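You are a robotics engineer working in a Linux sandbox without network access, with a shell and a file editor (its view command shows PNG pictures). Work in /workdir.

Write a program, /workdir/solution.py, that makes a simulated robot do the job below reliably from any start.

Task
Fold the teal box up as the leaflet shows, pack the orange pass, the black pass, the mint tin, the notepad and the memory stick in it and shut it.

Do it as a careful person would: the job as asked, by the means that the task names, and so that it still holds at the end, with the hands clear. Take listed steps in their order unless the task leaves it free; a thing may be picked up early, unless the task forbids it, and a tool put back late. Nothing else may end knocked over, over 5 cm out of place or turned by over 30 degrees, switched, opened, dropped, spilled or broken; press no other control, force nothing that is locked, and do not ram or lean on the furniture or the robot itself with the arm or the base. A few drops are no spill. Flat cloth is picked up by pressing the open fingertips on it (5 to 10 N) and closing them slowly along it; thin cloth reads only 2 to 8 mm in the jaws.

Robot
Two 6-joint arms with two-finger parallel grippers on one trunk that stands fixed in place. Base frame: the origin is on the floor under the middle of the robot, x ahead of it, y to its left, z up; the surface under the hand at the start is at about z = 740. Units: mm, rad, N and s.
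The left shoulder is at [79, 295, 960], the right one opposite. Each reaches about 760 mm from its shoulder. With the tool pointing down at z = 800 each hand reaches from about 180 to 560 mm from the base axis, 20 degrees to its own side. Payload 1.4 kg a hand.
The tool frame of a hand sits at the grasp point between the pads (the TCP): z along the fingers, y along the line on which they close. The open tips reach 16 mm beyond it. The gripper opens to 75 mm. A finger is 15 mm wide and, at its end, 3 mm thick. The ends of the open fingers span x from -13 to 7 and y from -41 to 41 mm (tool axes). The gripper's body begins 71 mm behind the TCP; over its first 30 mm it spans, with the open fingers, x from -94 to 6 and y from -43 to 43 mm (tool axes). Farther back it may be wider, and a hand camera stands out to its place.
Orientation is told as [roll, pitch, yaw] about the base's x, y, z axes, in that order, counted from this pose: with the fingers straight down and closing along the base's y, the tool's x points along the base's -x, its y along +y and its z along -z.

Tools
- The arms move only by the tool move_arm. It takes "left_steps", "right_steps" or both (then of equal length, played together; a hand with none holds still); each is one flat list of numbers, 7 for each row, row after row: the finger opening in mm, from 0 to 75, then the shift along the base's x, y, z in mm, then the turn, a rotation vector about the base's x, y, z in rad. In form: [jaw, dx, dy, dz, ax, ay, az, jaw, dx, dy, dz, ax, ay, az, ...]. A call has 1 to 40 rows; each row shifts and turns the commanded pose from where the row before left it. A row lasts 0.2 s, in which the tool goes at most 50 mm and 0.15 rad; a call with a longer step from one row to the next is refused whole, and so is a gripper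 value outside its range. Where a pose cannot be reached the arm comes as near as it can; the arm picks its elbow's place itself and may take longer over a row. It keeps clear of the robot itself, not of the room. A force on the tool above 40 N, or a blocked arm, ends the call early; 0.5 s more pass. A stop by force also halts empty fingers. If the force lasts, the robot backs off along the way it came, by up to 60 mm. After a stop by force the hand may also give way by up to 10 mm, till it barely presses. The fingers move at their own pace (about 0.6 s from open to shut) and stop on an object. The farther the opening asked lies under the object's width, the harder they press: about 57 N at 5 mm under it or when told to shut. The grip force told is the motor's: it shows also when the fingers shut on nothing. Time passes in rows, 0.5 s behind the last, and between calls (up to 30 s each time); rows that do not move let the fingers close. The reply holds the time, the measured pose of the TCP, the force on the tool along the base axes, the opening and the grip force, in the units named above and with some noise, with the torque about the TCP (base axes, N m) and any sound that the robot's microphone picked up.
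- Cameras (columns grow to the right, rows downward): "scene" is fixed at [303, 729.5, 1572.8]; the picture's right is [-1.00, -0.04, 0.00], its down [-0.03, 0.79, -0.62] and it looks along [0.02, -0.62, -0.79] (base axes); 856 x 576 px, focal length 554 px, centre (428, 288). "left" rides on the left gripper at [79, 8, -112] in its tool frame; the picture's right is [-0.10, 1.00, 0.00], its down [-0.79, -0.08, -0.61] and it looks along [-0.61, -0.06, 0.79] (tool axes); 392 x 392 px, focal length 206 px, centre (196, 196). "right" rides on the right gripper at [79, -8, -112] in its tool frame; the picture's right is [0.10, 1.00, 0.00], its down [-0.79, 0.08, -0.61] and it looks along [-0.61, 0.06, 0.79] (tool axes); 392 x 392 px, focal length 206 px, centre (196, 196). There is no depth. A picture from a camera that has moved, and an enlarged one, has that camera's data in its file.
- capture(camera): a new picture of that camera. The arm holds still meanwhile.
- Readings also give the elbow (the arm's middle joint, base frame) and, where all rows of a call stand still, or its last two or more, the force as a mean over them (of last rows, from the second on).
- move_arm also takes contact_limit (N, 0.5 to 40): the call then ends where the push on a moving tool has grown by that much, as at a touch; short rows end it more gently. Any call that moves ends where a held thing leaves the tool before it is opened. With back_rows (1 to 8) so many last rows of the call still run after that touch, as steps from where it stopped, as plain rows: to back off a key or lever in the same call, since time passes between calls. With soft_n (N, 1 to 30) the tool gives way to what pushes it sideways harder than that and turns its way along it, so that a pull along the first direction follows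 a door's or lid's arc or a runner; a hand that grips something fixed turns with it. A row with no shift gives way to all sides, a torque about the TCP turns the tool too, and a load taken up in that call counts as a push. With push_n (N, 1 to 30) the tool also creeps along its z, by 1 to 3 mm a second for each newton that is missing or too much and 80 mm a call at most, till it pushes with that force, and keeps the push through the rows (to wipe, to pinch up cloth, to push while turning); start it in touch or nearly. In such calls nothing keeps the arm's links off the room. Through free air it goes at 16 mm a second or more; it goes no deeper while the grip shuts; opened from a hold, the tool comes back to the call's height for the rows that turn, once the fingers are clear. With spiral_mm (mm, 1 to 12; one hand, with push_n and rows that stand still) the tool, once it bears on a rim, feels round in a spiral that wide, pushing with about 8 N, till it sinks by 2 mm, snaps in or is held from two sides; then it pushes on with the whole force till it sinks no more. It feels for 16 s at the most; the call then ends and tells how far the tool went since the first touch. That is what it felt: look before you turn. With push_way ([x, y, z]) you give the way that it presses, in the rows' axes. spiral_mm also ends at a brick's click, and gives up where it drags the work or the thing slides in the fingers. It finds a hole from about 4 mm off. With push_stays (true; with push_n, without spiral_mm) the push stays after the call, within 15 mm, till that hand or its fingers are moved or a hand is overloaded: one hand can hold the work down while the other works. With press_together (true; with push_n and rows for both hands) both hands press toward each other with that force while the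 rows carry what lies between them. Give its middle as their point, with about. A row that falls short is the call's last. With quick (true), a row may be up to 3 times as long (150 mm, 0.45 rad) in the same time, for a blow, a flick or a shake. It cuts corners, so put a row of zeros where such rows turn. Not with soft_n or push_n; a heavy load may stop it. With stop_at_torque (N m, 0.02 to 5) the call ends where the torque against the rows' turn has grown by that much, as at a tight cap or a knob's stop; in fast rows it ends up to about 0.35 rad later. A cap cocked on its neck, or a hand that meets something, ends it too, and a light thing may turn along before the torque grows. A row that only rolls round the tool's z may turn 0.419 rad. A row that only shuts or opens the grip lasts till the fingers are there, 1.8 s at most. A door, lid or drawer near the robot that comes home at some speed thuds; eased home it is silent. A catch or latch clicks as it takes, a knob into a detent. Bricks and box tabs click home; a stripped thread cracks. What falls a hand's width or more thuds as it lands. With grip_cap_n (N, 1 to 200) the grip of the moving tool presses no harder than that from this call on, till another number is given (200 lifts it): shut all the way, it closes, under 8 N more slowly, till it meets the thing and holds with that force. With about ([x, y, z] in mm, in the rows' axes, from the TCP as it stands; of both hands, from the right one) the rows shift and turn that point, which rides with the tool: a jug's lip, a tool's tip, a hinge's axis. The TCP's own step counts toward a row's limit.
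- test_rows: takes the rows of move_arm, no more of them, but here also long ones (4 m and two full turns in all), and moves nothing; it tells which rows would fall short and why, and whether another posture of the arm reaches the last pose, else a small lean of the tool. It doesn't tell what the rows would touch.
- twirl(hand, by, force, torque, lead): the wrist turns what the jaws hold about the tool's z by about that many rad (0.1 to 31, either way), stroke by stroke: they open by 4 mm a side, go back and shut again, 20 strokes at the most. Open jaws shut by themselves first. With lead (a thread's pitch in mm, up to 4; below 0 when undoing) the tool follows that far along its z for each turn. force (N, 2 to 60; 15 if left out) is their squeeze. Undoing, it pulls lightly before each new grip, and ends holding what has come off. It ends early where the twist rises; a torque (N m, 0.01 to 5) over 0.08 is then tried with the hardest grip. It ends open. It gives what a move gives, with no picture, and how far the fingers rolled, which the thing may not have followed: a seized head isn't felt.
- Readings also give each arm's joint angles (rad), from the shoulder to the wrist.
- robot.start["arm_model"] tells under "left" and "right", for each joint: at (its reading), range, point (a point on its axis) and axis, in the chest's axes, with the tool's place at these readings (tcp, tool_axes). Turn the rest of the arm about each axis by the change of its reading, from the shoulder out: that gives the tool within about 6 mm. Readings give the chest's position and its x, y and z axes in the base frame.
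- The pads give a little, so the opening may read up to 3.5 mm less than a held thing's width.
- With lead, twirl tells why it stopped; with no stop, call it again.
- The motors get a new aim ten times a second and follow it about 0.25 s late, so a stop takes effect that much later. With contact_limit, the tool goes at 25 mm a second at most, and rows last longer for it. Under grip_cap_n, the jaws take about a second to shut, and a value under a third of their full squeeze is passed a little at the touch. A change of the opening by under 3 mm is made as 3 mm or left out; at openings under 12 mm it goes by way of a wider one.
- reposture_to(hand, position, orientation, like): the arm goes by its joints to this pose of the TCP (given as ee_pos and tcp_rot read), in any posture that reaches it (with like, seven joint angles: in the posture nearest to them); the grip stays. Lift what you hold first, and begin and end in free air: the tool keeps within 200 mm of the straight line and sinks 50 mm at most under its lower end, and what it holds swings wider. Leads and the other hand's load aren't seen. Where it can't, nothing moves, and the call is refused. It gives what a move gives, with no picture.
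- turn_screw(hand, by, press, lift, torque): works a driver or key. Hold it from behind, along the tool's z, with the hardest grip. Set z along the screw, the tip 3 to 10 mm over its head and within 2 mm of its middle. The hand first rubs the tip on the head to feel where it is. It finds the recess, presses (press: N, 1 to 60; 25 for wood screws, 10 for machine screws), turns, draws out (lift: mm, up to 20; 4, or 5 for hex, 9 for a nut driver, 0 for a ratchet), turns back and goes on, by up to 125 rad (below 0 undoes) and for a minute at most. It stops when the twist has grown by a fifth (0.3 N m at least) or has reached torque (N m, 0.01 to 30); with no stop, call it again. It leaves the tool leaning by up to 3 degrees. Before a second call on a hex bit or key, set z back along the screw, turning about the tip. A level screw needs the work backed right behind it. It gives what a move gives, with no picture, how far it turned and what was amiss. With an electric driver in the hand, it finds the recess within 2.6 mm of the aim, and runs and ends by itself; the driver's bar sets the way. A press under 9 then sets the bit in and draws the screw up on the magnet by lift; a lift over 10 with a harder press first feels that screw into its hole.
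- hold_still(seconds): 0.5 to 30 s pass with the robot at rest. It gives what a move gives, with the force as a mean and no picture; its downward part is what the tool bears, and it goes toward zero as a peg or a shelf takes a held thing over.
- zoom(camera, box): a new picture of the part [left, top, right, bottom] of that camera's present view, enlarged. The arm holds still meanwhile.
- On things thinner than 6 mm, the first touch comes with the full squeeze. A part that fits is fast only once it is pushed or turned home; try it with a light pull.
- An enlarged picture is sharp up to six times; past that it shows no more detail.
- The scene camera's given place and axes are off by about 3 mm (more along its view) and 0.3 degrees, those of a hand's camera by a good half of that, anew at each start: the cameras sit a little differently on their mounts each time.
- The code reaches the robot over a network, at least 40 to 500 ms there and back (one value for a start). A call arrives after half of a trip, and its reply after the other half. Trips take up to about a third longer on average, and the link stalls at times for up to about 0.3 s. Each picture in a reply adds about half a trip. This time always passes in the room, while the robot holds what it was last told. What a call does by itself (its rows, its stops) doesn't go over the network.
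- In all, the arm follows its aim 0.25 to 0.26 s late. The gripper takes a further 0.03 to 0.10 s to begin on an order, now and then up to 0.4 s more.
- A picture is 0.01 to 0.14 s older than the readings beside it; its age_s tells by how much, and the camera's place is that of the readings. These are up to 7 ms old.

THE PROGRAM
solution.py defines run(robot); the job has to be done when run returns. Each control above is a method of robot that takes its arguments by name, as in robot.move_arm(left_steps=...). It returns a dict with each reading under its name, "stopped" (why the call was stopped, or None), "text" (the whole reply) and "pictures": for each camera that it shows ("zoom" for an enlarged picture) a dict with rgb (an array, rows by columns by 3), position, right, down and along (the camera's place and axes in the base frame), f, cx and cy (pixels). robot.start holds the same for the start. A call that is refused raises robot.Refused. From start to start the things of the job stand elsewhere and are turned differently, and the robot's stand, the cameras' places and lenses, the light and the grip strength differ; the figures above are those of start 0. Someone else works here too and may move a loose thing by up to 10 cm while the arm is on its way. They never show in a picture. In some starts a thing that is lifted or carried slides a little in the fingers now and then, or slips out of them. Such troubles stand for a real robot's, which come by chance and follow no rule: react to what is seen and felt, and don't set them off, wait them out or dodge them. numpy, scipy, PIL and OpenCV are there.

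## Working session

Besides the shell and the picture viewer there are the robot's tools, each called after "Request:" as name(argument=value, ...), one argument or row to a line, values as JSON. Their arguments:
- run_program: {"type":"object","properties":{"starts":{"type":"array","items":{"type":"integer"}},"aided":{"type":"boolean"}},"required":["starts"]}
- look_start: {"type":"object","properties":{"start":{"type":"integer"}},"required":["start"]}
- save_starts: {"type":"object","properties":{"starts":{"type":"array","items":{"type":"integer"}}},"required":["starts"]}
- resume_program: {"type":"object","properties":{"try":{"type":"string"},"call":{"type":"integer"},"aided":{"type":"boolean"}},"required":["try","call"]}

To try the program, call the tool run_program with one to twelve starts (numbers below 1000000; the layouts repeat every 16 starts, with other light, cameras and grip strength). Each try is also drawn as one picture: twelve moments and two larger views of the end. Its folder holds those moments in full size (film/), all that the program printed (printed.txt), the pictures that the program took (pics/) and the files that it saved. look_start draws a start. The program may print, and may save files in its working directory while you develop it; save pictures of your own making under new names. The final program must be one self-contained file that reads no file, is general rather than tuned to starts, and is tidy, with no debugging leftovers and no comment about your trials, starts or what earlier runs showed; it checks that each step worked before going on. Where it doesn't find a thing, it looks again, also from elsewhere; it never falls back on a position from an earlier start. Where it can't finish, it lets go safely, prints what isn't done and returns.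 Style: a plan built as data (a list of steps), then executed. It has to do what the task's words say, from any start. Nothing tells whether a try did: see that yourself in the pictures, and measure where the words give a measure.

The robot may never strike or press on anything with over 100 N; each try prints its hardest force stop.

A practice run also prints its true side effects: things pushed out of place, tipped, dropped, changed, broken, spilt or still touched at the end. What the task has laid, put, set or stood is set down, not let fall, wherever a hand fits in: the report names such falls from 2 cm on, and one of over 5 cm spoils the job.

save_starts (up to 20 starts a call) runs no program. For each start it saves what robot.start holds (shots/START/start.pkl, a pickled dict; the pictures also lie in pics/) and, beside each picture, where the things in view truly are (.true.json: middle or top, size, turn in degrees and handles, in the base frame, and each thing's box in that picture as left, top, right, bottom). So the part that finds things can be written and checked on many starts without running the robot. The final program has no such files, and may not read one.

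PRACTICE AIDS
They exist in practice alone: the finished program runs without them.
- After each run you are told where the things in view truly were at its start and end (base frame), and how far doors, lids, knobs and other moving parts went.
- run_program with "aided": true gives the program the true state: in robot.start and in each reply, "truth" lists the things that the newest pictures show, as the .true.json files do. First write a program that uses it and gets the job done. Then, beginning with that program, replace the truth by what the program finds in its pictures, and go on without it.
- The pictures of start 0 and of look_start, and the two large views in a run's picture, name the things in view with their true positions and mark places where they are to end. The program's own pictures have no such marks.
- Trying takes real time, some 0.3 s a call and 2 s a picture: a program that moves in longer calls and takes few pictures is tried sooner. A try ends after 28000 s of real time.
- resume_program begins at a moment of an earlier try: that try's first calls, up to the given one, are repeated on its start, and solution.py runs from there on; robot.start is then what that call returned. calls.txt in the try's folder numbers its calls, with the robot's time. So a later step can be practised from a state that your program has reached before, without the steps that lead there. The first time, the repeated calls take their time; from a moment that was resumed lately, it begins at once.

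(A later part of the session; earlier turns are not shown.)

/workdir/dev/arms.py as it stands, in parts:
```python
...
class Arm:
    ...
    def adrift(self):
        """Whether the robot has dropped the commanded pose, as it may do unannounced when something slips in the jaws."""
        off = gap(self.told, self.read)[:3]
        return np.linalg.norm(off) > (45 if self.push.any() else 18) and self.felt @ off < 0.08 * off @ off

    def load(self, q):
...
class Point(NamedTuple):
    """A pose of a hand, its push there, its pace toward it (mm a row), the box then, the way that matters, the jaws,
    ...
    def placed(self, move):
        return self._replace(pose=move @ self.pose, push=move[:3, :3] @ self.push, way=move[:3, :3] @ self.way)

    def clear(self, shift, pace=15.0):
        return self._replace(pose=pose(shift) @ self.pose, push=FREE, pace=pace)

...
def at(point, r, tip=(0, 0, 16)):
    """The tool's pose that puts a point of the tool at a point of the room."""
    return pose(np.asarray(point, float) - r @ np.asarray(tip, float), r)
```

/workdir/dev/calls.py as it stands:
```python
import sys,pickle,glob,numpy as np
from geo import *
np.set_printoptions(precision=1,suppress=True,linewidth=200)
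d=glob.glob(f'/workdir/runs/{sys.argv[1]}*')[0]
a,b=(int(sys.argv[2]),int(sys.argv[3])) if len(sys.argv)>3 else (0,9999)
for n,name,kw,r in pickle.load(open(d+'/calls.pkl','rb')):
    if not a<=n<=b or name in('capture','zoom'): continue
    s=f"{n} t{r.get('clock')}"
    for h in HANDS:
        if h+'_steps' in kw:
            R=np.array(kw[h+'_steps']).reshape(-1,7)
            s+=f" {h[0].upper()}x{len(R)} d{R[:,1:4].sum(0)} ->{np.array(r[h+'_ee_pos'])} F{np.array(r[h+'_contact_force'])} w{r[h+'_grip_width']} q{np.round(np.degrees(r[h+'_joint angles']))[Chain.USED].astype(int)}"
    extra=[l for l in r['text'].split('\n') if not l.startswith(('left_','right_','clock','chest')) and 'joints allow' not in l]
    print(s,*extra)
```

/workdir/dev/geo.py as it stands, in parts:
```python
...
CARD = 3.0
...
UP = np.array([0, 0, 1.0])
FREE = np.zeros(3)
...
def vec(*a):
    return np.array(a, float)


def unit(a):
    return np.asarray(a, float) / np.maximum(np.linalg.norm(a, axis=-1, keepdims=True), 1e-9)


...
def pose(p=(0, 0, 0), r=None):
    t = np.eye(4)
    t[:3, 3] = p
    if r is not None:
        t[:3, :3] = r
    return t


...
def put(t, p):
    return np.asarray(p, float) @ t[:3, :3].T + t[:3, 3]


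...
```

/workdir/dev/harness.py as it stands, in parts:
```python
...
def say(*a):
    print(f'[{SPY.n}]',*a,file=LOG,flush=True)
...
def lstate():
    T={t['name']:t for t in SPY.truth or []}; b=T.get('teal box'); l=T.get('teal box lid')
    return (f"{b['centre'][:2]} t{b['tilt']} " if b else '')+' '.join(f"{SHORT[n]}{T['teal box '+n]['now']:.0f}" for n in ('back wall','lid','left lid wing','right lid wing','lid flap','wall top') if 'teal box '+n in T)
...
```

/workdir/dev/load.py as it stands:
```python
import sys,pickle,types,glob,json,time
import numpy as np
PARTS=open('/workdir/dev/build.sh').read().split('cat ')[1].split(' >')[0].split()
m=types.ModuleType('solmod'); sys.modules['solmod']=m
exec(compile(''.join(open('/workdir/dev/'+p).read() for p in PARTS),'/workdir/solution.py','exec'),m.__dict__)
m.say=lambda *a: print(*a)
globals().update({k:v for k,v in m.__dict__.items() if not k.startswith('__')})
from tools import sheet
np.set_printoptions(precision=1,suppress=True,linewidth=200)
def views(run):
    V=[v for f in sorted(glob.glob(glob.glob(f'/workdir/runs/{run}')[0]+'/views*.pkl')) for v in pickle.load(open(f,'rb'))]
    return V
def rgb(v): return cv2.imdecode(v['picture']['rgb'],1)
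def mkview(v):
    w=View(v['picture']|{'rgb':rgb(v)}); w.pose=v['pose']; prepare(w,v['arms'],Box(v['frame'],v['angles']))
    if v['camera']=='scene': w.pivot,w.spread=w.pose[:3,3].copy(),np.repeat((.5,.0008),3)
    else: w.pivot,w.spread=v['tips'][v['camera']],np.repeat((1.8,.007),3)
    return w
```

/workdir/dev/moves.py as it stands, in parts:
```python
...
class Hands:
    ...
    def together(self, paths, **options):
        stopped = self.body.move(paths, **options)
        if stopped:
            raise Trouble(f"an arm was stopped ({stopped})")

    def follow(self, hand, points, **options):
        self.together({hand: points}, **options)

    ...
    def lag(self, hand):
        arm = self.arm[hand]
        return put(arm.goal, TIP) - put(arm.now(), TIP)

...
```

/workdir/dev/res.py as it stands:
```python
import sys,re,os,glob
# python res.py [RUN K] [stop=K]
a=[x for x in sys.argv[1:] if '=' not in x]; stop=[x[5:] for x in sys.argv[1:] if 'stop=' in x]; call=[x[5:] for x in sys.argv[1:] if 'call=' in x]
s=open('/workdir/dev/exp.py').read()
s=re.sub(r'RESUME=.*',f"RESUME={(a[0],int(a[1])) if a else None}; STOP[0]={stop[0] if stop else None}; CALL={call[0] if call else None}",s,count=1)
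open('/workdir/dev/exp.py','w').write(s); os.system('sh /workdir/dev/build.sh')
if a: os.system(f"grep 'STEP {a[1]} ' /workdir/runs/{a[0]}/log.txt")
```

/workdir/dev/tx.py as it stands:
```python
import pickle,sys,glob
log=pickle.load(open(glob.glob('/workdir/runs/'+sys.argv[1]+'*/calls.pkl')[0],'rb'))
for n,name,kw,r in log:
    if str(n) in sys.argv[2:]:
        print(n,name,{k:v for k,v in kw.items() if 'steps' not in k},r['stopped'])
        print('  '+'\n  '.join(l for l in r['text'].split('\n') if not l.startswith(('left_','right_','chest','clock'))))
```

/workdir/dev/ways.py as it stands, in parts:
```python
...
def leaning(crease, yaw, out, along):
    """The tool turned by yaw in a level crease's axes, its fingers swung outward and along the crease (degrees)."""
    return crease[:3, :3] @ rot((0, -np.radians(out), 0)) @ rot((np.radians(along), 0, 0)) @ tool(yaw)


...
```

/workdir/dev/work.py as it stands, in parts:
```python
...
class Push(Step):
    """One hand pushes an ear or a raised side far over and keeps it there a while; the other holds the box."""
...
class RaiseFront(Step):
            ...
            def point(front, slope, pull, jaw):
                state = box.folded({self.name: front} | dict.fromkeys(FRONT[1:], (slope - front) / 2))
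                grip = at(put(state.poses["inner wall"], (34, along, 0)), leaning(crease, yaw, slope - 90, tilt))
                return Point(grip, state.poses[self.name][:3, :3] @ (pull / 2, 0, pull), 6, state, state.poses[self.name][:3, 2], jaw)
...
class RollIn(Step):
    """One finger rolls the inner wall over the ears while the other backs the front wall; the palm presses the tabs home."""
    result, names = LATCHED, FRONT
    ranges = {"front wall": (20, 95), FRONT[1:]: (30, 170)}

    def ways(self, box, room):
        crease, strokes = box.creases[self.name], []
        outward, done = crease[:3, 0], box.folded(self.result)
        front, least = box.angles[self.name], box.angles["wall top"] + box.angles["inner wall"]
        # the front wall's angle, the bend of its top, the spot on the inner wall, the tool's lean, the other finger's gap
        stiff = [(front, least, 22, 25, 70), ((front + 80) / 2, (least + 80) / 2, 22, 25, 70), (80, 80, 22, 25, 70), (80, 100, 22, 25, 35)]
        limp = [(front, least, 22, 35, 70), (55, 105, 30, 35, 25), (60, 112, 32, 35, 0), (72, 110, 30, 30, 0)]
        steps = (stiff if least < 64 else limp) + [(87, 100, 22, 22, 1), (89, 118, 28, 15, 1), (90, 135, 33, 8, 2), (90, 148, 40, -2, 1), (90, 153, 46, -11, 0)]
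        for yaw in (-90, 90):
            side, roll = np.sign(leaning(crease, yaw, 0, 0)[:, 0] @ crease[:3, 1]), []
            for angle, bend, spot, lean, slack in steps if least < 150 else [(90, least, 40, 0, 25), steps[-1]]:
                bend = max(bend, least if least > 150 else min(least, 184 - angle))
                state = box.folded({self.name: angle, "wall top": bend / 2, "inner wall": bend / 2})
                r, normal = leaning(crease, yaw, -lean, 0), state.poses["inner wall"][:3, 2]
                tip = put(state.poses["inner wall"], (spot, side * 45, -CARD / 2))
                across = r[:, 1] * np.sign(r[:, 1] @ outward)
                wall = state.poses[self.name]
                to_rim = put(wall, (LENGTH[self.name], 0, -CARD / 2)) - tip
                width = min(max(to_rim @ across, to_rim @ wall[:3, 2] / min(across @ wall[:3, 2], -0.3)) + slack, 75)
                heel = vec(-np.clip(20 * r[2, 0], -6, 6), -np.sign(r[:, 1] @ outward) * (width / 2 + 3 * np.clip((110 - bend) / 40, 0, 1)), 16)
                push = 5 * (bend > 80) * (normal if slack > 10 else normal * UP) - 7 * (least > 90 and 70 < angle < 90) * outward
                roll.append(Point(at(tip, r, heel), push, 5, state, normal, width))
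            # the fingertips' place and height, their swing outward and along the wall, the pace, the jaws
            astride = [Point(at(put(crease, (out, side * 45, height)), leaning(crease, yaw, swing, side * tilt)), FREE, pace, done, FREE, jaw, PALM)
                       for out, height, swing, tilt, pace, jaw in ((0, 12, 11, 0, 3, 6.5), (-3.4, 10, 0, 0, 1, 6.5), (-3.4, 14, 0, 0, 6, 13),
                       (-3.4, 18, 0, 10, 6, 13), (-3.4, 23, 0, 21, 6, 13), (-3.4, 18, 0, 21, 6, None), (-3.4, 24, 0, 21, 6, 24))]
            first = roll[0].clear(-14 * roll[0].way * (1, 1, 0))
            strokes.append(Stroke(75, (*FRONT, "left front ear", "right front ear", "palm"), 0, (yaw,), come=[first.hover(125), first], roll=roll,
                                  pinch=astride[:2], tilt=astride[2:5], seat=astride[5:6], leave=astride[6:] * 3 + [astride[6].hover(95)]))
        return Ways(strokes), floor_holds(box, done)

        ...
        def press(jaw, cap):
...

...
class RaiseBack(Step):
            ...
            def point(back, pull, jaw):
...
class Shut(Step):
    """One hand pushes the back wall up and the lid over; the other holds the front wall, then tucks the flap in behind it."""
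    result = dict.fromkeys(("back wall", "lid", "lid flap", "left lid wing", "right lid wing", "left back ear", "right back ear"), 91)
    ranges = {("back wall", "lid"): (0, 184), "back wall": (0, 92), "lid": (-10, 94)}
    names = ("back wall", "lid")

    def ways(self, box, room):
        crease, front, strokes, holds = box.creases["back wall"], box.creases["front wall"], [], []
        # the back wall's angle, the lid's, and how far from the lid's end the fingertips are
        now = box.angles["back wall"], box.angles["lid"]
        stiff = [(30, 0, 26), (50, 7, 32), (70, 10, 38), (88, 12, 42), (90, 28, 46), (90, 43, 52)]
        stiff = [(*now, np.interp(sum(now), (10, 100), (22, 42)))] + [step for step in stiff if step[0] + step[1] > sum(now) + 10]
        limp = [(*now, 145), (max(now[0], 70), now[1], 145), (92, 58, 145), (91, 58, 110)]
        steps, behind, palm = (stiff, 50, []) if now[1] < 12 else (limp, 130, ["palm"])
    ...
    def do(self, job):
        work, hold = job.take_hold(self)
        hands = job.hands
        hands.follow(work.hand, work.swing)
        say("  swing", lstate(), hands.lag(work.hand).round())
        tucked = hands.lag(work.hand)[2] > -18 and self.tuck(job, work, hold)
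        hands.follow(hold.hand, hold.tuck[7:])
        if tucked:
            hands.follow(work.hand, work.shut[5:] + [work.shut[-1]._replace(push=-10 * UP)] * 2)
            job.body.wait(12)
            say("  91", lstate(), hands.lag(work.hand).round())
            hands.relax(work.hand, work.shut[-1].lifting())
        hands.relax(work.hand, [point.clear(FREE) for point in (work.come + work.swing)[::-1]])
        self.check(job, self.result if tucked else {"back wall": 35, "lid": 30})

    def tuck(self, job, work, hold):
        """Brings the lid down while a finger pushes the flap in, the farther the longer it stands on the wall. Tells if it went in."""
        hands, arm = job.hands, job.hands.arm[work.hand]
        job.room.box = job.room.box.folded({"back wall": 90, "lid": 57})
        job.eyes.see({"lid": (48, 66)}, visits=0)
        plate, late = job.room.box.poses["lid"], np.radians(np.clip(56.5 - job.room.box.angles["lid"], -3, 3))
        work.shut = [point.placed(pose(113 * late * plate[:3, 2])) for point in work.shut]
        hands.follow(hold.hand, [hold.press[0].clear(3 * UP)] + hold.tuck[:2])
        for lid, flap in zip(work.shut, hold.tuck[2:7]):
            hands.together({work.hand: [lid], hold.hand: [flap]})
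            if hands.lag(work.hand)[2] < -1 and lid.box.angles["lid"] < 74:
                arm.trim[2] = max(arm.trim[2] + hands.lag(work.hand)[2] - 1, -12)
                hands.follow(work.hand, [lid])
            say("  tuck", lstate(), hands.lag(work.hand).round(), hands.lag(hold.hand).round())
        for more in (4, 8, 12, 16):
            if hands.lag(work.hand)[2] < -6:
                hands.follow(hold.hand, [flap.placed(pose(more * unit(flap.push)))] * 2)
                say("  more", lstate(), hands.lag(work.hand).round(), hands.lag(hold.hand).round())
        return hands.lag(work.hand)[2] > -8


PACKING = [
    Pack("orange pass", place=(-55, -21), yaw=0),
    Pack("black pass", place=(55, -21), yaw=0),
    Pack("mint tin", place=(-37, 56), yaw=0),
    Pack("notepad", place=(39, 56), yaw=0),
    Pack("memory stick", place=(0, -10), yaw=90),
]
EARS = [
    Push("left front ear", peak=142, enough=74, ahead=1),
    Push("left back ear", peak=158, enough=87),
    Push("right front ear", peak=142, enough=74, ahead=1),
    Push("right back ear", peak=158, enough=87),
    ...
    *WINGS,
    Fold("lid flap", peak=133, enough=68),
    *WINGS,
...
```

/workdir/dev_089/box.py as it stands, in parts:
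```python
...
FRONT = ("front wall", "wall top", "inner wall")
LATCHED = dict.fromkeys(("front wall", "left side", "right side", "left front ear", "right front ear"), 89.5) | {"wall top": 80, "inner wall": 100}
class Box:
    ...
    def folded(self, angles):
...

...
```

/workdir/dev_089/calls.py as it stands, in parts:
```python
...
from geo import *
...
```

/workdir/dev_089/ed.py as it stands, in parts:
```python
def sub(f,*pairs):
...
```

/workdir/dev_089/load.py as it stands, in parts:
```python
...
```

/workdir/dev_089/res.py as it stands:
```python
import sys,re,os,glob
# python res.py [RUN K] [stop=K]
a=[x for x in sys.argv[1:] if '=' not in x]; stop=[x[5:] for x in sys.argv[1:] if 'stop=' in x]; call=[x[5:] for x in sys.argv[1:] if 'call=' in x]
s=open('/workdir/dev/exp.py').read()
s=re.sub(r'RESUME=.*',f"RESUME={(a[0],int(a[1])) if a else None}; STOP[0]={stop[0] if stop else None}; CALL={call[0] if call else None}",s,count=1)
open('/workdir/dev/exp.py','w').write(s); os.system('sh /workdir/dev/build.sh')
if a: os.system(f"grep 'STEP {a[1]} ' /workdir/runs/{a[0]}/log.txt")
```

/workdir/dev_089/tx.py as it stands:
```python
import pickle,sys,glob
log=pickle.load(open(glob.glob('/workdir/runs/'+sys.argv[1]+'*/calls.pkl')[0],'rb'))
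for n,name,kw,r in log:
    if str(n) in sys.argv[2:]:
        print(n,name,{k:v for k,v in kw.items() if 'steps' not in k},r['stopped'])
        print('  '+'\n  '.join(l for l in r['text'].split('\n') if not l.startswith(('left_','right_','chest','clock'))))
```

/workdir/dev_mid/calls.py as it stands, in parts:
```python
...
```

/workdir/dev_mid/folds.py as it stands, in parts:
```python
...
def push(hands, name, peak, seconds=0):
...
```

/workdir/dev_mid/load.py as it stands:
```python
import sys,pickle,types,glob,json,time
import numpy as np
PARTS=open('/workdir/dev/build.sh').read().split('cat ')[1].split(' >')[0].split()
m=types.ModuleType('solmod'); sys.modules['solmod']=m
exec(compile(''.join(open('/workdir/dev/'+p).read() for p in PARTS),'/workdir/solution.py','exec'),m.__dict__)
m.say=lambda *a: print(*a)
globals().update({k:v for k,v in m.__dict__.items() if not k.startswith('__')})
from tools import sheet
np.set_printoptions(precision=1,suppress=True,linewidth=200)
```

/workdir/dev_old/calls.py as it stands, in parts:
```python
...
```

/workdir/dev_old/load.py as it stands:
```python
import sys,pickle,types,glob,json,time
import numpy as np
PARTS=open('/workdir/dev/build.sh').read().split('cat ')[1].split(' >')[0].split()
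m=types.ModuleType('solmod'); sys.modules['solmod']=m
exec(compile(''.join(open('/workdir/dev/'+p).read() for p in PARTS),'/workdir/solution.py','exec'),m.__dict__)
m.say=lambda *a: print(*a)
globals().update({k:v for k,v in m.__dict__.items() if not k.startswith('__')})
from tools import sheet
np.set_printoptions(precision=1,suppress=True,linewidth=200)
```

```bash
cd /workdir/runs; for d in 089_* 091_*; do echo -n "${d##*start}: "; for k in 9 11; do sed -n "/STEP $k /,/STEP $((k+1)) /p" $d/log.txt | grep -E " push " | sed -E 's/.*push ([0-9.]+) ([0-9.]+) .*/pk\2/' | tr '\n' ' ';  sed -n "/STEP $k /,/STEP $((k+1)) /p" $d/log.txt | grep see | tail -1 | grep -oE " [LR]f-?[0-9]+~[0-9]+(\([0-9]+\))?" | tr '\n' ' '; done; echo -n ' | ';  sed -n '/STEP 14/,/STEP 18/p' $d/log.txt | grep -oE " [LR]f-?[0-9]+~[0-9]+(\([0-9]+\))?" | tr '\n' ' '; grep -E "^\[[0-9]+\] +(roll) " $d/log.txt | head -1 | cut -c8- | tr -s ' ' | tr '\n' ' '; echo; done; sed -n '/STEP 11/,/STEP 13/p' 091_start109/log.txt; cat ../dev/tr.py
```

```text
56: pk139.5  Lf83~1(83) pk149.1  Rf88~1(89)  |  Lf82~1(82)  Rf88~1(88)  roll 37.1 90.5 97.8 47.5 [ 1. 1. -5.] 
59: pk140.8  Lf83~2(84) pk142.9  Rf85~1(85)  |  Lf83~2(83)  Rf84~5(85)  Rf85~1(85)  roll 36.5 90.5 98.3 45.0 [-0. -0. -8.] 
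61:  | 
63: pk139.8  Lf82~1(83) pk145.6  Rf87~1(87)  |  Lf82~1(82)  Rf86~1(86)  roll 35.8 90.5 98.4 47.8 [ 1. 3. -6.] 
64: pk138.9  Lf81~1(83) pk146.7  Rf87~2(87)  |  Lf82~2(82)  Rf87~25(87)  Rf86~2(87)  Rf86~1(87)  roll 36.6 90.5 98.4 45.7 [-0. -2. -6.] 
65: pk141.4  Lf83~2(84) pk143.2  Rf86~1(85)  |  Lf83~2(84)  Rf86~25(85)  Rf85~1(85)  roll 36.3 90.5 85.0 65.5 [ 0. 1. -3.] 
66: pk140.3  Lf84~1(84) pk153.4  Rf92~1(92)  |  Lf82~1(83)  Rf91~1(91)  roll 37.1 89.1 97.3 47.2 [ 1. 3. -7.] 
68: pk140.0  Lf83~1(83) pk153.8  Rf92~1(92)  |  Lf83~1(83)  Rf91~1(92)  roll 37.5 90.5 98.1 47.1 [-1. 0. -7.] 
70: pk136.4  Lf81~1(81) pk150.6  Rf90~1(90)  |  Lf80~1(80)  Rf89~1(89)  roll 37.2 90.5 58.5 89.8 [-1. 0. -4.] 
74: pk154.2  Lf92~1(92) pk143.3  Rf85~1(85)  |  Lf90~1(91)  Rf85~1(85)  roll 37.1 90.5 98.3 46.2 [ 1. -2. -6.] 
76: pk138.8  Lf82~1(83) pk148.9  Rf89~1(89)  |  Lf81~1(82)  Rf88~1(88)  roll 36.8 90.5 97.6 49.9 [-1. 1. -3.] 
78: pk139.5  Lf83~2(83) pk152.7  Rf94~1(91)  Lf76~2(83)  |  Lf81~1(82)  Rf91~1(91)  roll 36.6 91.0 56.1 47.2 [ 0. 4. -39.] 
103: pk143.2  Lf85~1(85) pk147.6  Rf89~1(88)  |  Lf75~2(85)  Lf74~2(85)  Lf78~2(85)  Lf76~2(85)  Rf82~1(88)  Rf86~1(88)  Lf77~2(85)  Lf79~2(85)  roll 36.8 69.1 93.8 13.9 [ -1. 11. -41.] 
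109: pk139.1  Lf83~1(83) pk167.0  Rf100~1(100)  |  Lf82~1(82)  Rf100~1(100)  roll 36.4 86.2 76.9 26.3 [ 3. -1. -37.] 
116: pk139.5  Lf82~2(83) pk151.7  Rf90~1(90)  |  Lf78~4(82)  Lf82~1(82)  Rf92~1(90)  roll 37.8 90.6 91.7 28.0 [ -0. 4. -28.] 
61: pk139.7  Lf84~1(83) pk154.3  Rf93~1(92)  |  Lf81~2(83)  Rf92~1(92)  roll 36.6 90.5 98.2 47.9 [-0. -0. -6.] 
67: pk138.3  Lf82~1(82) pk153.8  Rf92~1(92)  |  Lf82~1(82)  Rf92~1(92)  roll 36.8 90.5 98.2 48.8 [-1. 3. -5.] 
69: pk138.8  Lf82~1(83) pk149.5  Rf90~1(89)  |  Lf82~1(82)  Rf89~1(89)  roll 36.1 90.5 98.4 47.9 [ 0. 0. -7.] 
71: pk140.0  Lf83~1(83) pk143.5  Rf86~1(86)  |  Lf83~1(83)  Rf86~1(85)  roll 36.8 90.5 98.3 47.3 [ 0. -1. -5.] 
72: pk144.7  Lf86~1(86) pk138.0  Rf83~1(82)  |  Lf85~1(86)  Rf81~1(82)  roll 36.5 90.4 97.6 50.7 [-1. 3. -6.] 
73: pk142.8  Lf85~2(85) pk156.3  Rf94~1(93)  |  Lf83~1(84)  Rf92~1(93)  Rf93~1(93)  roll 35.9 90.5 98.2 45.6 [ 1. 2. -9.] 
75: pk141.0  Lf84~1(84) pk147.6  Rf88~1(88)  |  Lf83~1(83)  Rf87~1(88)  roll 35.8 90.5 98.0 45.6 [-0. -0. -9.] 
77: pk140.6  Lf83~1(84) pk150.6  Rf91~1(90)  |  Lf83~2(83)  Rf90~25(90)  Rf91~1(90)  roll 36.3 90.5 98.3 47.9 [-0. 1. -6.] 
79: pk142.0  Lf83~1(85) pk143.8  Rf86~1(86)  |  Lf83~1(84)  Rf85~1(85)  roll 35.6 90.1 97.8 48.3 [ 0. 0. -7.] 
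[275] STEP 11 Push right front ear t 606 cpu 26
[275]  settle [0.49, -1.0] r(315, 28, 0) l(-90, -32, 70) [335. -60.  10.]
[275]  slide 1.0 l(0, 200, 0, 0, 0) r(0, -45, 0, 0, 0)
[285]  see lrs 280/381 348,-62,12 e0,0,0 l-1,0,1 r1,0,-1
[285]  settle [0.75, 0.65] r(315, 18, 45) l(-90, -32, 70) 
[290]  see lrs 262/422 347,-64,12 e-1,-2,0 l4,4,2 r-1,-2,0
[297]   push 142 167.0 short 0.4 trim [ 2.  2. -0.]
[302]  see lrs 284/391 337,-62,11 e-1,-1,0 l3,2,2 r0,-2,-1 Rb-15~2(-10) Rf100~1(100)
[304]  see lrsl 343/470 337,-62,11 e-1,-1,0 l3,2,2 r0,-2,-1 l0,0,0 Rb-11~1(-10) Rf100~1(100)
[304] STEP 12 Push right back ear t 672 cpu 30
[304]  settle [0.65] l(45, 28, 315) r(90, 32, -50) 
[309]  see lrs 278/414 338,-61,11 e0,0,0 l0,0,0 r1,-2,1
[315]   push 158 169.5 short 1.0 trim [-2.  1.  0.]
[320]  see lrs 261/411 331,-63,11 e-2,0,0 l-1,1,-2 r5,-1,2 Rb100~1(102)
[320] STEP 13 Fold wall top t 716 cpu 30
from load import *
# ./py tr.py RUN a b : truth of the box angles at each scene picture
last=None
for v in views(sys.argv[1]):
    if int(sys.argv[2])<=v['n']<=int(sys.argv[3]):
        T={t['name']:t for t in v['truth'] or []}
        cur={s:round(T['teal box '+n]['now']) for n,s in SHORT.items() if 'teal box '+n in T}
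        last=last or {}
        ch={k:x for k,x in cur.items() if abs(last.get(k,999)-x)>1}
        last|=ch
        if ch: print(v['n'],' '.join(f'{k}{x}' for k,x in ch.items()),end=' | ')
print()
```

```bash
cd /workdir/dev; python calls.py 091_start103 372 392 | cut -c1-250; grep -c ADRIFT ../runs/091_*/log.txt | tr '\n' ' '; python tx.py 091_start103 376 | cut -c1-300
```

```text
372 t742.5 Rx4 d[  7.8 -42.2  -7.1] ->[ 346.3 -285.   853.3] F[-5.5  1.1  0.5] w26.4 q[ -7  25 107  55  69 -16]
376 t746.4 Lx13 d[ -80.2   83.2 -155.9] ->[345.1 -35.7 754.1] F[-2.3  3.2 22.9] w0.0 q[ 45  36 129 -19  93  97]
377 t747.3
378 t748.1
379 t751.5 Lx14 d[-71.4  83.5 -78.2] ->[345.7 -36.5 755.2] F[-3.1  2.4 22.5] w0.0 q[ 45  36 129 -20  93  97] Rx14 d[ 0.   2.2 -0.2] ->[ 346.5 -285.4  853.5] F[-1.1  0.8  0.4] w26.4 q[ -7  25 107  55  69 -16]
380 t752.6 Rx2 d[ -1.7   2.7 -14.3] ->[ 345.8 -282.5  841.4] F[ 0.3 -0.9  0.5] w26.4 q[ -6  27 108  53  69 -15]
381 t753.5
382 t754.4
383 t757.8 Lx14 d[-72.1  84.1 -79.3] ->[345.4 -36.8 756.1] F[-4.7  2.7 21.7] w0.0 q[ 45  36 129 -20  92  97] Rx14 d[-1.1  1.3 -2.8] ->[ 345.3 -282.2  839.4] F[ 0.8  0.  -0.2] w26.4 q[ -6  27 108  52  69 -15]
384 t766.0 Rx29 d[-6.7 98.3  9.2] ->[ 334.2 -194.9  845.1] F[-4.7 -5.4 -3.3] w2.4 q[ 30  28 104  56 111  23]
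385 t767.0
386 t767.8
387 t771.2 Lx14 d[-71.   83.9 -79.2] ->[344.9 -35.5 755.6] F[-3.6  3.2 23.1] w0.0 q[ 45  36 129 -20  92  98] Rx14 d[ 4.  13.1  2.3] ->[ 334.6 -193.7  846.9] F[-1.7 -2.4 -3.2] w2.4 q[ 30  28 104  57 111  23]
388 t772.5 Rx3 d[-2.4 19.6  0.5] ->[ 332.  -178.6  847.1] F[-1.8 -5.1 -2.7] w2.4 q[ 34  32 100  61 114  28]
389 t773.4
390 t774.2
391 t777.7 Lx14 d[-70.1  83.4 -79.2] ->[345.6 -35.1 755.3] F[-2.9  2.1 22.4] w0.0 q[ 45  36 129 -20  93  98] Rx14 d[ 3.5 14.8  1.4] ->[ 331.6 -173.   847.4] F[-1.9 -3.8 -3.8] w2.4 q[ 34  32  99  61 113  28]
392 t781.7 Rx16 d[  8.7 -67.3  24.7] ->[ 342.7 -230.   870.5] F[-1.   0.2 -2.8] w26.4 q[ 14  19 108  54  91   6]
../runs/091_start103/log.txt:8 ../runs/091_start109/log.txt:1 ../runs/091_start116/log.txt:2 ../runs/091_start61/log.txt:2 ../runs/091_start67/log.txt:13 ../runs/091_start69/log.txt:11 ../runs/091_start71/log.txt:9 ../runs/091_start72/log.txt:9 ../runs/091_start73/log.txt:1 ../runs/091_start75/log.txt:1 ../runs/091_start77/log.txt:3 ../runs/091_start79/log.txt:11 376 move_arm {} None
  left joints allow a turn about the tool's z of: [3.84, -0.349]
```

```bash
cd /workdir/dev; cp -r /workdir/dev /workdir/dev_091; cat > /tmp/e.py <<'E'
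from ed import sub
sub('arms.py','''        return np.linalg.norm(off) > (45 if self.push.any() else 18) and self.felt @ off < 0.08 * off @ off
''','''        unfelt = self.felt @ off < 0.08 * off @ off and (2 * self.felt + self.push) @ self.push >= 0
        return unfelt and np.linalg.norm(off) > (45 if self.push.any() else 18)
''')
sub('work.py','''    result, names = LATCHED, FRONT
''','''    result, names, tries = LATCHED, FRONT, 9
''',
'''        limp = [(front, least, 22, 35, 70), (55, 105, 30, 35, 25), (60, 112, 32, 35, 0), (72, 110, 30, 30, 0)]
        steps = (stiff if least < 64 else limp) + [(87, 100, 22, 22, 1), (89, 118, 28, 15, 1), (90, 135, 33, 8, 2), (90, 148, 40, -2, 1), (90, 153, 46, -11, 0)]
        for yaw in (-90, 90):
            side, roll = np.sign(leaning(crease, yaw, 0, 0)[:, 0] @ crease[:3, 1]), []
''','''        limp = [(90, 78, 30, 33, 0), (90, 100, 22, 22, 1)]
        steps = (stiff if least < 66 else limp) + [(89, 118, 28, 15, 1), (90, 135, 33, 8, 2), (90, 148, 40, -2, 1), (90, 153, 46, -11, 0)]
        for yaw in (-90, 90):
            side, roll = np.sign(leaning(crease, yaw, 0, 0)[:, 0] @ crease[:3, 1]), []
            for angle in np.linspace(front, 90, 4) if 66 <= least < 150 else ():
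                state, r = box.folded({self.name: angle}), leaning(crease, yaw, -35, 0)
                wall, heel = state.poses[self.name], vec(0, np.sign(r[:, 1] @ outward) * 37.5, 16)
                roll.append(Point(at(put(wall, (46, side * 45, -CARD / 2)), r, heel), 3 * wall[:3, 2], 5, state, -1.2 * outward, 75))
''',
'''(80, 100, 22, 25, 35)]
''','''(80, 100, 22, 25, 35), (87, 100, 22, 22, 1)]
''',
'Push("right front ear", peak=142','Push("right front ear", peak=137',
'peak=133, enough=68','peak=133, enough=72',
'''    names = ("back wall", "lid")
''','''    names, tries = ("back wall", "lid"), 4
''',
('        hands.follow(hold.hand, [hold.press[0].clear(3 * UP)] + hold.tuck[:2])','PACKING = ['),
'''        hands.follow(hold.hand, [hold.press[0].clear(3 * UP)] + hold.tuck[:2])
        for higher in (2, 8, -2, 5):
            pushes = [point.placed(pose(higher * UP)) for point in hold.tuck[2:5]] + hold.tuck[5:7]
            for lid, flap in zip(work.shut, pushes):
                hands.together({work.hand: [lid], hold.hand: [flap]})
                if hands.lag(work.hand)[2] < -1 and lid.box.angles["lid"] < 74:
                    arm.trim[2] = max(arm.trim[2] + hands.lag(work.hand)[2] - 1, -12)
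                    hands.follow(work.hand, [lid])
                say("  tuck", lstate(), hands.lag(work.hand).round(), hands.lag(hold.hand).round())
            for more in (4, 8, 12, 16):
                if hands.lag(work.hand)[2] < -6 and hands.lag(hold.hand)[2] < 6.5:
                    hands.follow(hold.hand, [flap.placed(pose(more * unit(flap.push)))] * 2)
                    say("  more", lstate(), hands.lag(work.hand).round(), hands.lag(hold.hand).round())
            if hands.lag(work.hand)[2] > max(-6, hands.lag(hold.hand)[2] - 12):
                return True
            arm.trim[2] /= 2
            hands.follow(work.hand, work.shut[2::-1] + work.swing[-1:])
            hands.follow(hold.hand, [point.clear(FREE, 6) for point in pushes[3::-1]])
            say("  back", lstate(), hands.lag(work.hand).round(), hands.lag(hold.hand).round())
        return False


''',
'hands.follow(hold.hand, hold.tuck[7:])','hands.follow(hold.hand, hold.tuck[7 if tucked else 8:])')
E
cat ed.py; ./py /tmp/e.py; grep -n -B3 -A3 "^PACKING" work.py; ls ../runs/091_start109/ck_{19,36}.pkl ../runs/089_start63/ck_36.pkl; python res.py 091_start109 36
```

```text
def sub(f,*pairs):
    s=open(f).read()
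    for a,b in zip(pairs[::2],pairs[1::2]):
        if isinstance(a,tuple):
            i=s.index(a[0]); j=s.index(a[1],i) if a[1] else len(s); s=s[:i]+b+s[j:]
        else:
            assert s.count(a)==1,(s.count(a),a); s=s.replace(a,b)
    open(f,'w').write(s)
637-        return False
638-
639-
640:PACKING = [
641-    Pack("orange pass", place=(-55, -21), yaw=0),
642-    Pack("black pass", place=(55, -21), yaw=0),
643-    Pack("mint tin", place=(-37, 56), yaw=0),
../runs/091_start109/ck_19.pkl
../runs/091_start109/ck_36.pkl
[740] STEP 36 Shut lid t 1628 cpu 57ls: cannot access '../runs/089_start63/ck_36.pkl': No such file or directory
```

```bash
cd /workdir/dev; cat > /tmp/e.py <<'E'
from ed import sub
sub('work.py','state, -1.2 * outward, 75))','state, -outward, 75))','first = roll[0].clear(-14 * roll','first = roll[0].clear(-15 * roll')
E
./py /tmp/e.py; sed -i 's/for higher in (2, 8, -2, 5)/for higher in (-1, 8, -2, 5)/' work.py; python res.py 091_start109 36; sed -i 's/for higher in (-1, 8, -2, 5)/for higher in (2, 8, -2, 5)/' work.py
```

```text
[740] STEP 36 Shut lid t 1628 cpu 57
```

Request:
resume_program(
  try="091_start109",
  call=740,
  aided=true,
)

```text
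start 109: the program ran to its end; ended at 2019 s after 185 calls; force stops 0; side effects: none; picture: runs/092_start109/film.png
truly, at the start (base frame, mm): teal box middle [382.0, -137.0, 741.0], turned 31.0 degrees; orange pass middle [371.0, -456.0, 748.0], turned -34.0 degrees; teal box inside top [381.0, -136.0, 743.0], turned 31.0 degrees; black pass middle [572.0, -341.0, 748.0], turned 129.0 degrees; mint tin middle [492.0, 338.0, 749.0], turned -11.0 degrees; notepad middle [458.0, 226.0, 749.0], turned -91.0 degrees; memory stick middle [537.0, 448.0, 749.0], turned -5.0 degrees; teal box left side middle [268.0, -205.0, 741.0], turned to 0.0 degrees (shut 90.0, open 0.0); teal box left front ear middle [328.0, -306.0, 741.0], turned to -0.0 degrees (shut 90.0, open 0.0); teal box front wall middle [443.0, -239.0, 741.0], turned to -0.0 degrees (shut 90.0, open 0.0); teal box wall top middle [458.0, -264.0, 741.0], turned to -0.0 degrees (shut 90.0, open 0.0); teal box left back ear middle [208.0, -104.0, 741.0], turned to 0.0 degrees (shut 90.0, open 0.0); teal box back wall middle [322.0, -35.0, 741.0], turned to -0.0 degrees (shut 90.0, open 0.0); teal box inner wall middle [473.0, -289.0, 741.0], turned to -0.0 degrees (shut 90.0, open 0.0); teal box right side middle [497.0, -69.0, 741.0], turned to 0.0 degrees (shut 90.0, open 0.0); teal box right front ear middle [557.0, -170.0, 741.0], turned to -0.0 degrees (shut 90.0, open 0.0)
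truly, at the end (base frame, mm): teal box middle [394.0, -5.0, 741.0], turned -1.0 degrees; orange pass middle [339.0, -28.0, 751.0], turned -1.0 degrees; teal box inside top [394.0, -3.0, 743.0], turned -1.0 degrees; black pass middle [449.0, -37.0, 751.0], turned -180.0 degrees; mint tin middle [357.0, 52.0, 752.0], turned 179.0 degrees; notepad middle [433.0, 49.0, 752.0], turned 180.0 degrees; memory stick middle [391.0, -20.0, 752.0], turned -91.0 degrees; teal box left lid wing middle [293.0, 75.0, 864.0], turned to 90.4 degrees (shut 90.0, open 0.0); teal box left side middle [288.0, -4.0, 768.0], turned to 90.0 degrees (shut 90.0, open 0.0); teal box lid middle [395.0, 95.0, 866.0], turned to 54.9 degrees (shut 90.0, open 0.0); teal box lid flap middle [395.0, 58.0, 968.0], turned to 13.0 degrees (shut 90.0, open 0.0); teal box wall top middle [393.0, -93.0, 794.0], turned to 90.7 degrees (shut 90.0, open 0.0); teal box left back ear middle [318.0, 85.0, 768.0], turned to 89.4 degrees (shut 90.0, open 0.0); teal box inner wall middle [393.0, -89.0, 768.0], turned to 88.5 degrees (shut 90.0, open 0.0); teal box front wall middle [393.0, -96.0, 768.0], turned to 89.5 degrees (shut 90.0, open 0.0); teal box back wall middle [395.0, 103.0, 763.0], turned to 52.0 degrees (shut 90.0, open 0.0)
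truly, parts that move: teal box left side turns from 90 (shut) to 0 (open) degrees: 0 at the start, 0 to 160.4 on the way, 90 at the end; teal box left front ear turns from 90 (shut) to 0 (open) degrees: -0 at the start, -76.8 to 139.1 on the way, 89.6 at the end; teal box front wall turns from 90 (shut) to 0 (open) degrees: -0 at the start, -0.1 to 90.6 on the way, 89.5 at the end; teal box wall top turns from 90 (shut) to 0 (open) degrees: -0 at the start, -0 to 97.6 on the way, 90.7 at the end; teal box left back ear turns from 90 (shut) to 0 (open) degrees: 0 at the start, -76.8 to 152.9 on the way, 89.4 at the end; teal box back wall turns from 90 (shut) to 0 (open) degrees: -0 at the start, -0.1 to 84.6 on the way, 52 at the end; teal box inner wall turns from 90 (shut) to 0 (open) degrees: -0 at the start, -0.1 to 110.6 on the way, 88.5 at the end; teal box right side turns from 90 (shut) to 0 (open) degrees: 0 at the start, 0 to 145.2 on the way, 89.3 at the end
EXC
```

```bash
cd /workdir/runs; d=$(ls -d 0* | tail -1); echo $d; cut -c1-200 $d/log.txt
```

```text
092_start109
[740] STEP 36 Shut lid t 1628 cpu 1
[740]  settle [1.0] l(-90, 40, 0, 0) r(90, 0, 0) 
[745]  see lrs 414/586 382,-37,0 e2,-1,0 l-1,0,2 r1,-3,1
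[749]   swing [394.0, -44.0] t0 Lid57 Lw90 Rw94 Fl68 T90 [ 2.  4. -4.]
[752]  see lrs 140/229 382,-36,0 e2,4,0 l0,2,0 r0,-4,-4 Lid58~0(57)
[755]   tuck [394.0, -44.0] t0 Lid62 Lw90 Rw94 Fl70 T90 [ 2.  1. -3.] [ 0.  1. -0.]
[757]   tuck [394.0, -44.0] t0 Lid64 Lw90 Rw94 Fl107 T90 [ 2.  1. -3.] [ 1. -0.  5.]
[759]   tuck [394.0, -44.0] t0 Lid70 Lw90 Rw94 Fl106 T90 [ 2.  2. -2.] [0. 1. 7.]
[760]   tuck [394.0, -44.0] t0 Lid73 Lw90 Rw94 Fl105 T90 [ 2.  2. -3.] [-0.  1.  8.]
[761]   tuck [394.0, -45.0] t0 Lid74 Lw90 Rw94 Fl103 T90 [  2.   1. -10.] [0. 1. 7.]
[763]   back [394.0, -44.0] t0 Lid66 Lw90 Rw94 Fl60 T90 [3. 2. 3.] [-1. -0.  0.]
[765]   tuck [394.0, -44.0] t0 Lid67 Lw90 Rw94 Fl53 T90 [ 2.  0. -1.] [-2.  3.  4.]
[767]   tuck [394.0, -44.0] t0 Lid70 Lw90 Rw94 Fl92 T90 [ 2. -1. -3.] [-2.  5. 14.]
[769]   tuck [394.0, -44.0] t0 Lid70 Lw90 Rw94 Fl95 T90 [ 2.  1. -4.] [-1.  5. 14.]
[770]   tuck [394.0, -44.0] t0 Lid73 Lw90 Rw94 Fl97 T90 [ 2.  2. -5.] [-1.  3.  8.]
[771]   tuck [394.0, -44.0] t0 Lid73 Lw90 Rw94 Fl98 T91 [  1.   1. -13.] [-2.  3.  6.]
[772]   more [394.0, -44.0] t0 Lid73 Lw90 Rw94 Fl100 T91 [  1.   1. -12.] [-2.  4.  7.]
[774]   back [394.0, -43.0] t0 Lid67 Lw90 Rw94 Fl55 T91 [3. 1. 2.] [-2.  0. -0.]
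[775]   tuck [394.0, -43.0] t0 Lid70 Lw90 Rw94 Fl56 T91 [3. 0. 0.] [-1.  0.  3.]
[777]   tuck [394.0, -43.0] t0 Lid69 Lw90 Rw94 Fl93 T91 [ 3. -0. -3.] [-1.  2.  9.]
[779]   tuck [394.0, -43.0] t0 Lid72 Lw90 Rw94 Fl93 T91 [ 2.  2. -2.] [-0.  3. 10.]
[780]   tuck [394.0, -43.0] t0 Lid72 Lw90 Rw94 Fl95 T91 [ 2.  2. -6.] [-0.  1.  8.]
[781]   tuck [395.0, -45.0] t0 Lid72 Lw90 Rw94 Fl96 T91 [  2.   3. -15.] [-1.  2.  7.]
[783]   back [394.0, -44.0] t0 Lid68 Lw90 Rw94 Fl61 T91 [3. 3. 3.] [-2. -0.  1.]
[785]   tuck [394.0, -44.0] t0 Lid69 Lw90 Rw94 Fl56 T91 [ 3.  1. -1.] [-1.  3.  3.]
[787]   tuck [394.0, -44.0] t0 Lid70 Lw90 Rw94 Fl94 T91 [ 3.  1. -2.] [-2.  5. 13.]
[789]   tuck [394.0, -44.0] t0 Lid72 Lw90 Rw94 Fl95 T91 [ 3.  2. -4.] [-1.  5. 12.]
[790]   tuck [394.0, -44.0] t0 Lid73 Lw90 Rw94 Fl98 T91 [ 3.  4. -5.] [-1.  4.  8.]
[791]   tuck [395.0, -44.0] t0 Lid73 Lw90 Rw94 Fl98 T91 [  2.   3. -13.] [-2.  3.  6.]
[792]   more [395.0, -44.0] t0 Lid74 Lw90 Rw94 Fl102 T91 [  2.   3. -12.] [-2.  4.  8.]
[794]   back [394.0, -41.0] t0 Lid68 Lw90 Rw94 Fl55 T91 [3. 2. 4.] [-2.  0.  1.]
[800]  see lrs 306/482 381,-34,-1 e1,-1,0 l0,3,0 r2,-3,0 B95~0 B51~0 Lid44~0(44) Rb103~3(90)!
[802]  see lrsl 368/574 381,-33,-1 e1,0,0 l1,2,0 r1,-2,0 l0,-1,1 B95~0 B51~0 Lid44~0(44) Rb103~3(90)! Fl61~2(55)
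[805]  see lrslr 484/723 381,-32,-1 e1,0,0 l1,2,0 r1,-2,0 l-1,-1,1 r0,-2,2 B95~0 B51~0 Lid44~0(44) Fl62~2(55)
[805]  settle [1.0] l(-90, 32, 0, 0) r(90, 0, 0) 
[810]  see lrs 267/400 381,-33,0 e1,-1,0 l0,2,0 r2,-3,0
[813]   swing [394.0, -41.0] t0 Lid62 Lw90 Rw94 Fl56 T91 [ 5. -1.  2.]
[816]  see lrs 162/247 381,-32,-1 e1,4,0 l0,1,0 r0,-3,-4 Lid59~0(62)
[818]   tuck [394.0, -41.0] t0 Lid65 Lw90 Rw94 Fl56 T91 [ 4. -1.  1.] [-1.  0.  1.]
[820]   tuck [394.0, -41.0] t0 Lid66 Lw90 Rw94 Fl92 T91 [ 4. -2. -1.] [-1.  2.  9.]
[822]   tuck [394.0, -41.0] t0 Lid70 Lw90 Rw94 Fl92 T91 [ 4. -2. -2.] [-0.  2.  8.]
[823]   tuck [394.0, -41.0] t0 Lid73 Lw90 Rw94 Fl91 T91 [ 4. -1. -4.] [0. 3. 9.]
[824]   tuck [394.0, -41.0] t0 Lid71 Lw90 Rw94 Fl93 T91 [  4.  -1. -12.] [-0.  2.  8.]
[826]   back [394.0, -41.0] t0 Lid66 Lw90 Rw94 Fl58 T91 [5. 2. 3.] [-2.  0.  1.]
[828]   tuck [394.0, -41.0] t0 Lid67 Lw90 Rw94 Fl54 T91 [3. 1. 1.] [-2.  3.  4.]
[830]   tuck [394.0, -41.0] t0 Lid69 Lw90 Rw94 Fl91 T91 [ 4. -1. -2.] [-2.  5. 13.]
[832]   tuck [394.0, -41.0] t0 Lid72 Lw90 Rw94 Fl92 T91 [ 4.  0. -3.] [-2.  7. 12.]
[833]   tuck [394.0, -41.0] t0 Lid76 Lw90 Rw94 Fl94 T91 [ 4.  2. -2.] [-2.  6.  9.]
[834]   tuck [394.0, -41.0] t0 Lid73 Lw90 Rw94 Fl97 T91 [  4.   3. -10.] [-2.  5.  8.]
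[836]   back [394.0, -41.0] t0 Lid67 Lw90 Rw94 Fl55 T91 [5. 2. 4.] [-3.  1.  2.]
[837]   tuck [394.0, -41.0] t0 Lid69 Lw90 Rw94 Fl55 T91 [4. 1. 2.] [1. 0. 3.]
[839]   tuck [394.0, -41.0] t0 Lid70 Lw90 Rw94 Fl90 T91 [ 5. -0. -1.] [ 1.  3. 10.]
[841]   tuck [394.0, -41.0] t0 Lid73 Lw90 Rw94 Fl91 T91 [ 4.  1. -2.] [1. 2. 9.]
[842]   tuck [394.0, -41.0] t0 Lid75 Lw90 Rw94 Fl91 T91 [ 4.  1. -3.] [ 1.  2. 11.]
[843]   tuck [394.0, -41.0] t0 Lid72 Lw90 Rw94 Fl95 T91 [  4.   2. -12.] [1. 1. 8.]
[845]   back [394.0, -41.0] t0 Lid67 Lw90 Rw94 Fl58 T91 [5. 3. 4.] [-1. -0.  0.]
[846]   tuck [394.0, -41.0] t0 Lid68 Lw90 Rw94 Fl56 T91 [ 5.  1. -0.] [-1.  1.  2.]
[848]   tuck [394.0, -41.0] t0 Lid69 Lw90 Rw94 Fl94 T91 [ 4.  0. -2.] [-1.  3. 12.]
[850]   tuck [394.0, -41.0] t0 Lid73 Lw90 Rw94 Fl92 T91 [ 5.  2. -2.] [-1.  5. 13.]
[851]   tuck [394.0, -41.0] t0 Lid75 Lw90 Rw94 Fl93 T91 [ 4.  3. -2.] [-1.  5.  9.]
[852]   tuck [394.0, -41.0] t0 Lid72 Lw90 Rw94 Fl96 T91 [  5.   3. -11.] [-1.  3.  7.]
[854]   back [394.0, -40.0] t0 Lid68 Lw90 Rw94 Fl55 T91 [5. 2. 4.] [-3.  1.  0.]
[859]  see lrs 270/408 381,-32,0 e1,-1,0 l0,2,1 r1,-3,0 B93~0(93) B52~1(49) Lid41~1(44)
[859]  settle [1.0] l(-90, 32, 0, 0) r(90, 0, 0) 
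[864]  see lrs 268/401 381,-32,0 e1,-1,0 l1,2,1 r1,-2,0
[867]   swing [394.0, -39.0] t0 Lid62 Lw90 Rw93 Fl56 T91 [ 7. -1.  3.]
[870]  see lrs 161/246 381,-30,-1 e1,4,0 l0,1,0 r0,-3,-4 Lid60~0(62)
[872]   tuck [394.0, -39.0] t0 Lid64 Lw90 Rw93 Fl57 T91 [5. 0. 1.] [0. 1. 2.]
[874]   tuck [394.0, -39.0] t0 Lid66 Lw90 Rw93 Fl93 T91 [ 5. -1. -2.] [0. 2. 9.]
[876]   tuck [394.0, -39.0] t0 Lid71 Lw90 Rw93 Fl91 T91 [ 5. -1. -2.] [1. 2. 9.]
[877]   tuck [394.0, -39.0] t0 Lid73 Lw90 Rw93 Fl91 T91 [ 5. -1. -4.] [1. 2. 9.]
[878]   tuck [394.0, -40.0] t0 Lid71 Lw90 Rw93 Fl93 T91 [  5.  -1. -13.] [0. 2. 7.]
[880]   back [394.0, -40.0] t0 Lid66 Lw90 Rw93 Fl62 T91 [6. 2. 3.] [-1. -0.  1.]
[882]   tuck [394.0, -40.0] t0 Lid72 Lw90 Rw93 Fl61 T91 [6. 1. 7.] [-1.  2.  4.]
[883]   tuck [393.0, -30.0] t0 Lid76 Lw90 Rw93 Fl78 T91 [ 7. -1.  8.] [ 1. -4.  0.]
[884]   tuck [393.0, -29.0] t0 Lid80 Lw90 Rw93 Fl76 T91 [ 7. -2.  8.] [ 1. -3.  1.]
[885]   tuck [393.0, -29.0] t0 Lid80 Lw90 Rw93 Fl76 T91 [ 7. -4.  2.] [  2.  -6. -16.]
[886]   tuck [393.0, -29.0] t0 Lid80 Lw90 Rw93 Fl76 T91 [ 7. -5. -6.] [  1.  -5. -14.]
[889]   91 [393.0, -29.0] t0 Lid88 Lw90 Fl3 T91 [ 7.  2. -1.]
[894]  see lrs 243/412 380,-20,0 e1,0,0 l0,1,0 r1,-2,0 B107~0(107) B57~1(52) Lid50~1(55)
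[894]  settle [1.0] l(-90, 32, 0, 0) r(90, 0, 0) 
[899]  see lrs 233/386 380,-20,0 e1,0,0 l0,1,0 r1,-2,0
[902]   swing [393.0, -28.0] t0 Lid66 Lw90 Rw92 Fl24 T91 [ 6. -0.  3.]
[905]  see lrs 123/243 380,-18,0 e1,2,0 l0,-1,0 r0,-3,-2 Lid46~2(66)! Fl91~3(24)!
[908]   tuck [393.0, -28.0] t0 Lid72 Lw90 Rw92 Fl21 T91 [ 5. -0. -1.] [1. 2. 2.]
[909]   tuck [394.0, -6.0] t0 Lid78 Lw90 Rw92 Fl16 T91 [ 5. -7.  3.] [2. 7. 9.]
[910]   tuck [394.0, -3.0] t0 Lid82 Lw90 Rw92 Fl8 T91 [ 5. -9.  5.] [1. 7. 8.]
[911]   tuck [394.0, -2.0] t0 Lid85 Lw90 Rw92 Fl4 T91 [ 5. -8.  4.] [2. 6. 7.]
[912]   tuck [394.0, -2.0] t0 Lid88 Lw90 Rw92 Fl-9 T91 [ 5. -7.  4.] [1. 6. 9.]
[915]   91 [394.0, -5.0] t0 Lid89 Lw90 Fl-0 T91 [ 7.  2. -9.]
[920]  see lrs 212/396 381,5,0 e1,1,0 l0,0,0 r1,-2,0 B107~1(107) B60~1(52) Lid47~2(55)
[922]  see lrsl 295/531 382,5,-1 e1,1,0 l1,1,0 r2,-2,0 l-3,-1,-2 B108~0(107) B55~1(52) Lid53~1(55) Fl82~2(13)!
[925]  see lrslr 422/684 382,5,-1 e1,2,0 l1,2,0 r1,-1,0 l-3,-1,-2 r1,-3,2 B108~0(107) B56~1(52) Lid52~1(55) Fl81~1(13)!
  File "solution.py", line 2351, in run
    main(robot)
    ~~~~^^^^^^^
  File "solution.py", line 2403, in main
    execute(job,plan)
    ~~~~~~~^^^^^^^^^^
  File "solution.py", line 2288, in execute
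    raise Trouble(f"the {step.name} doesn't stay as it should")
solmod.Trouble: the lid doesn't stay as it should
[925] END cpu 10 clock None
```

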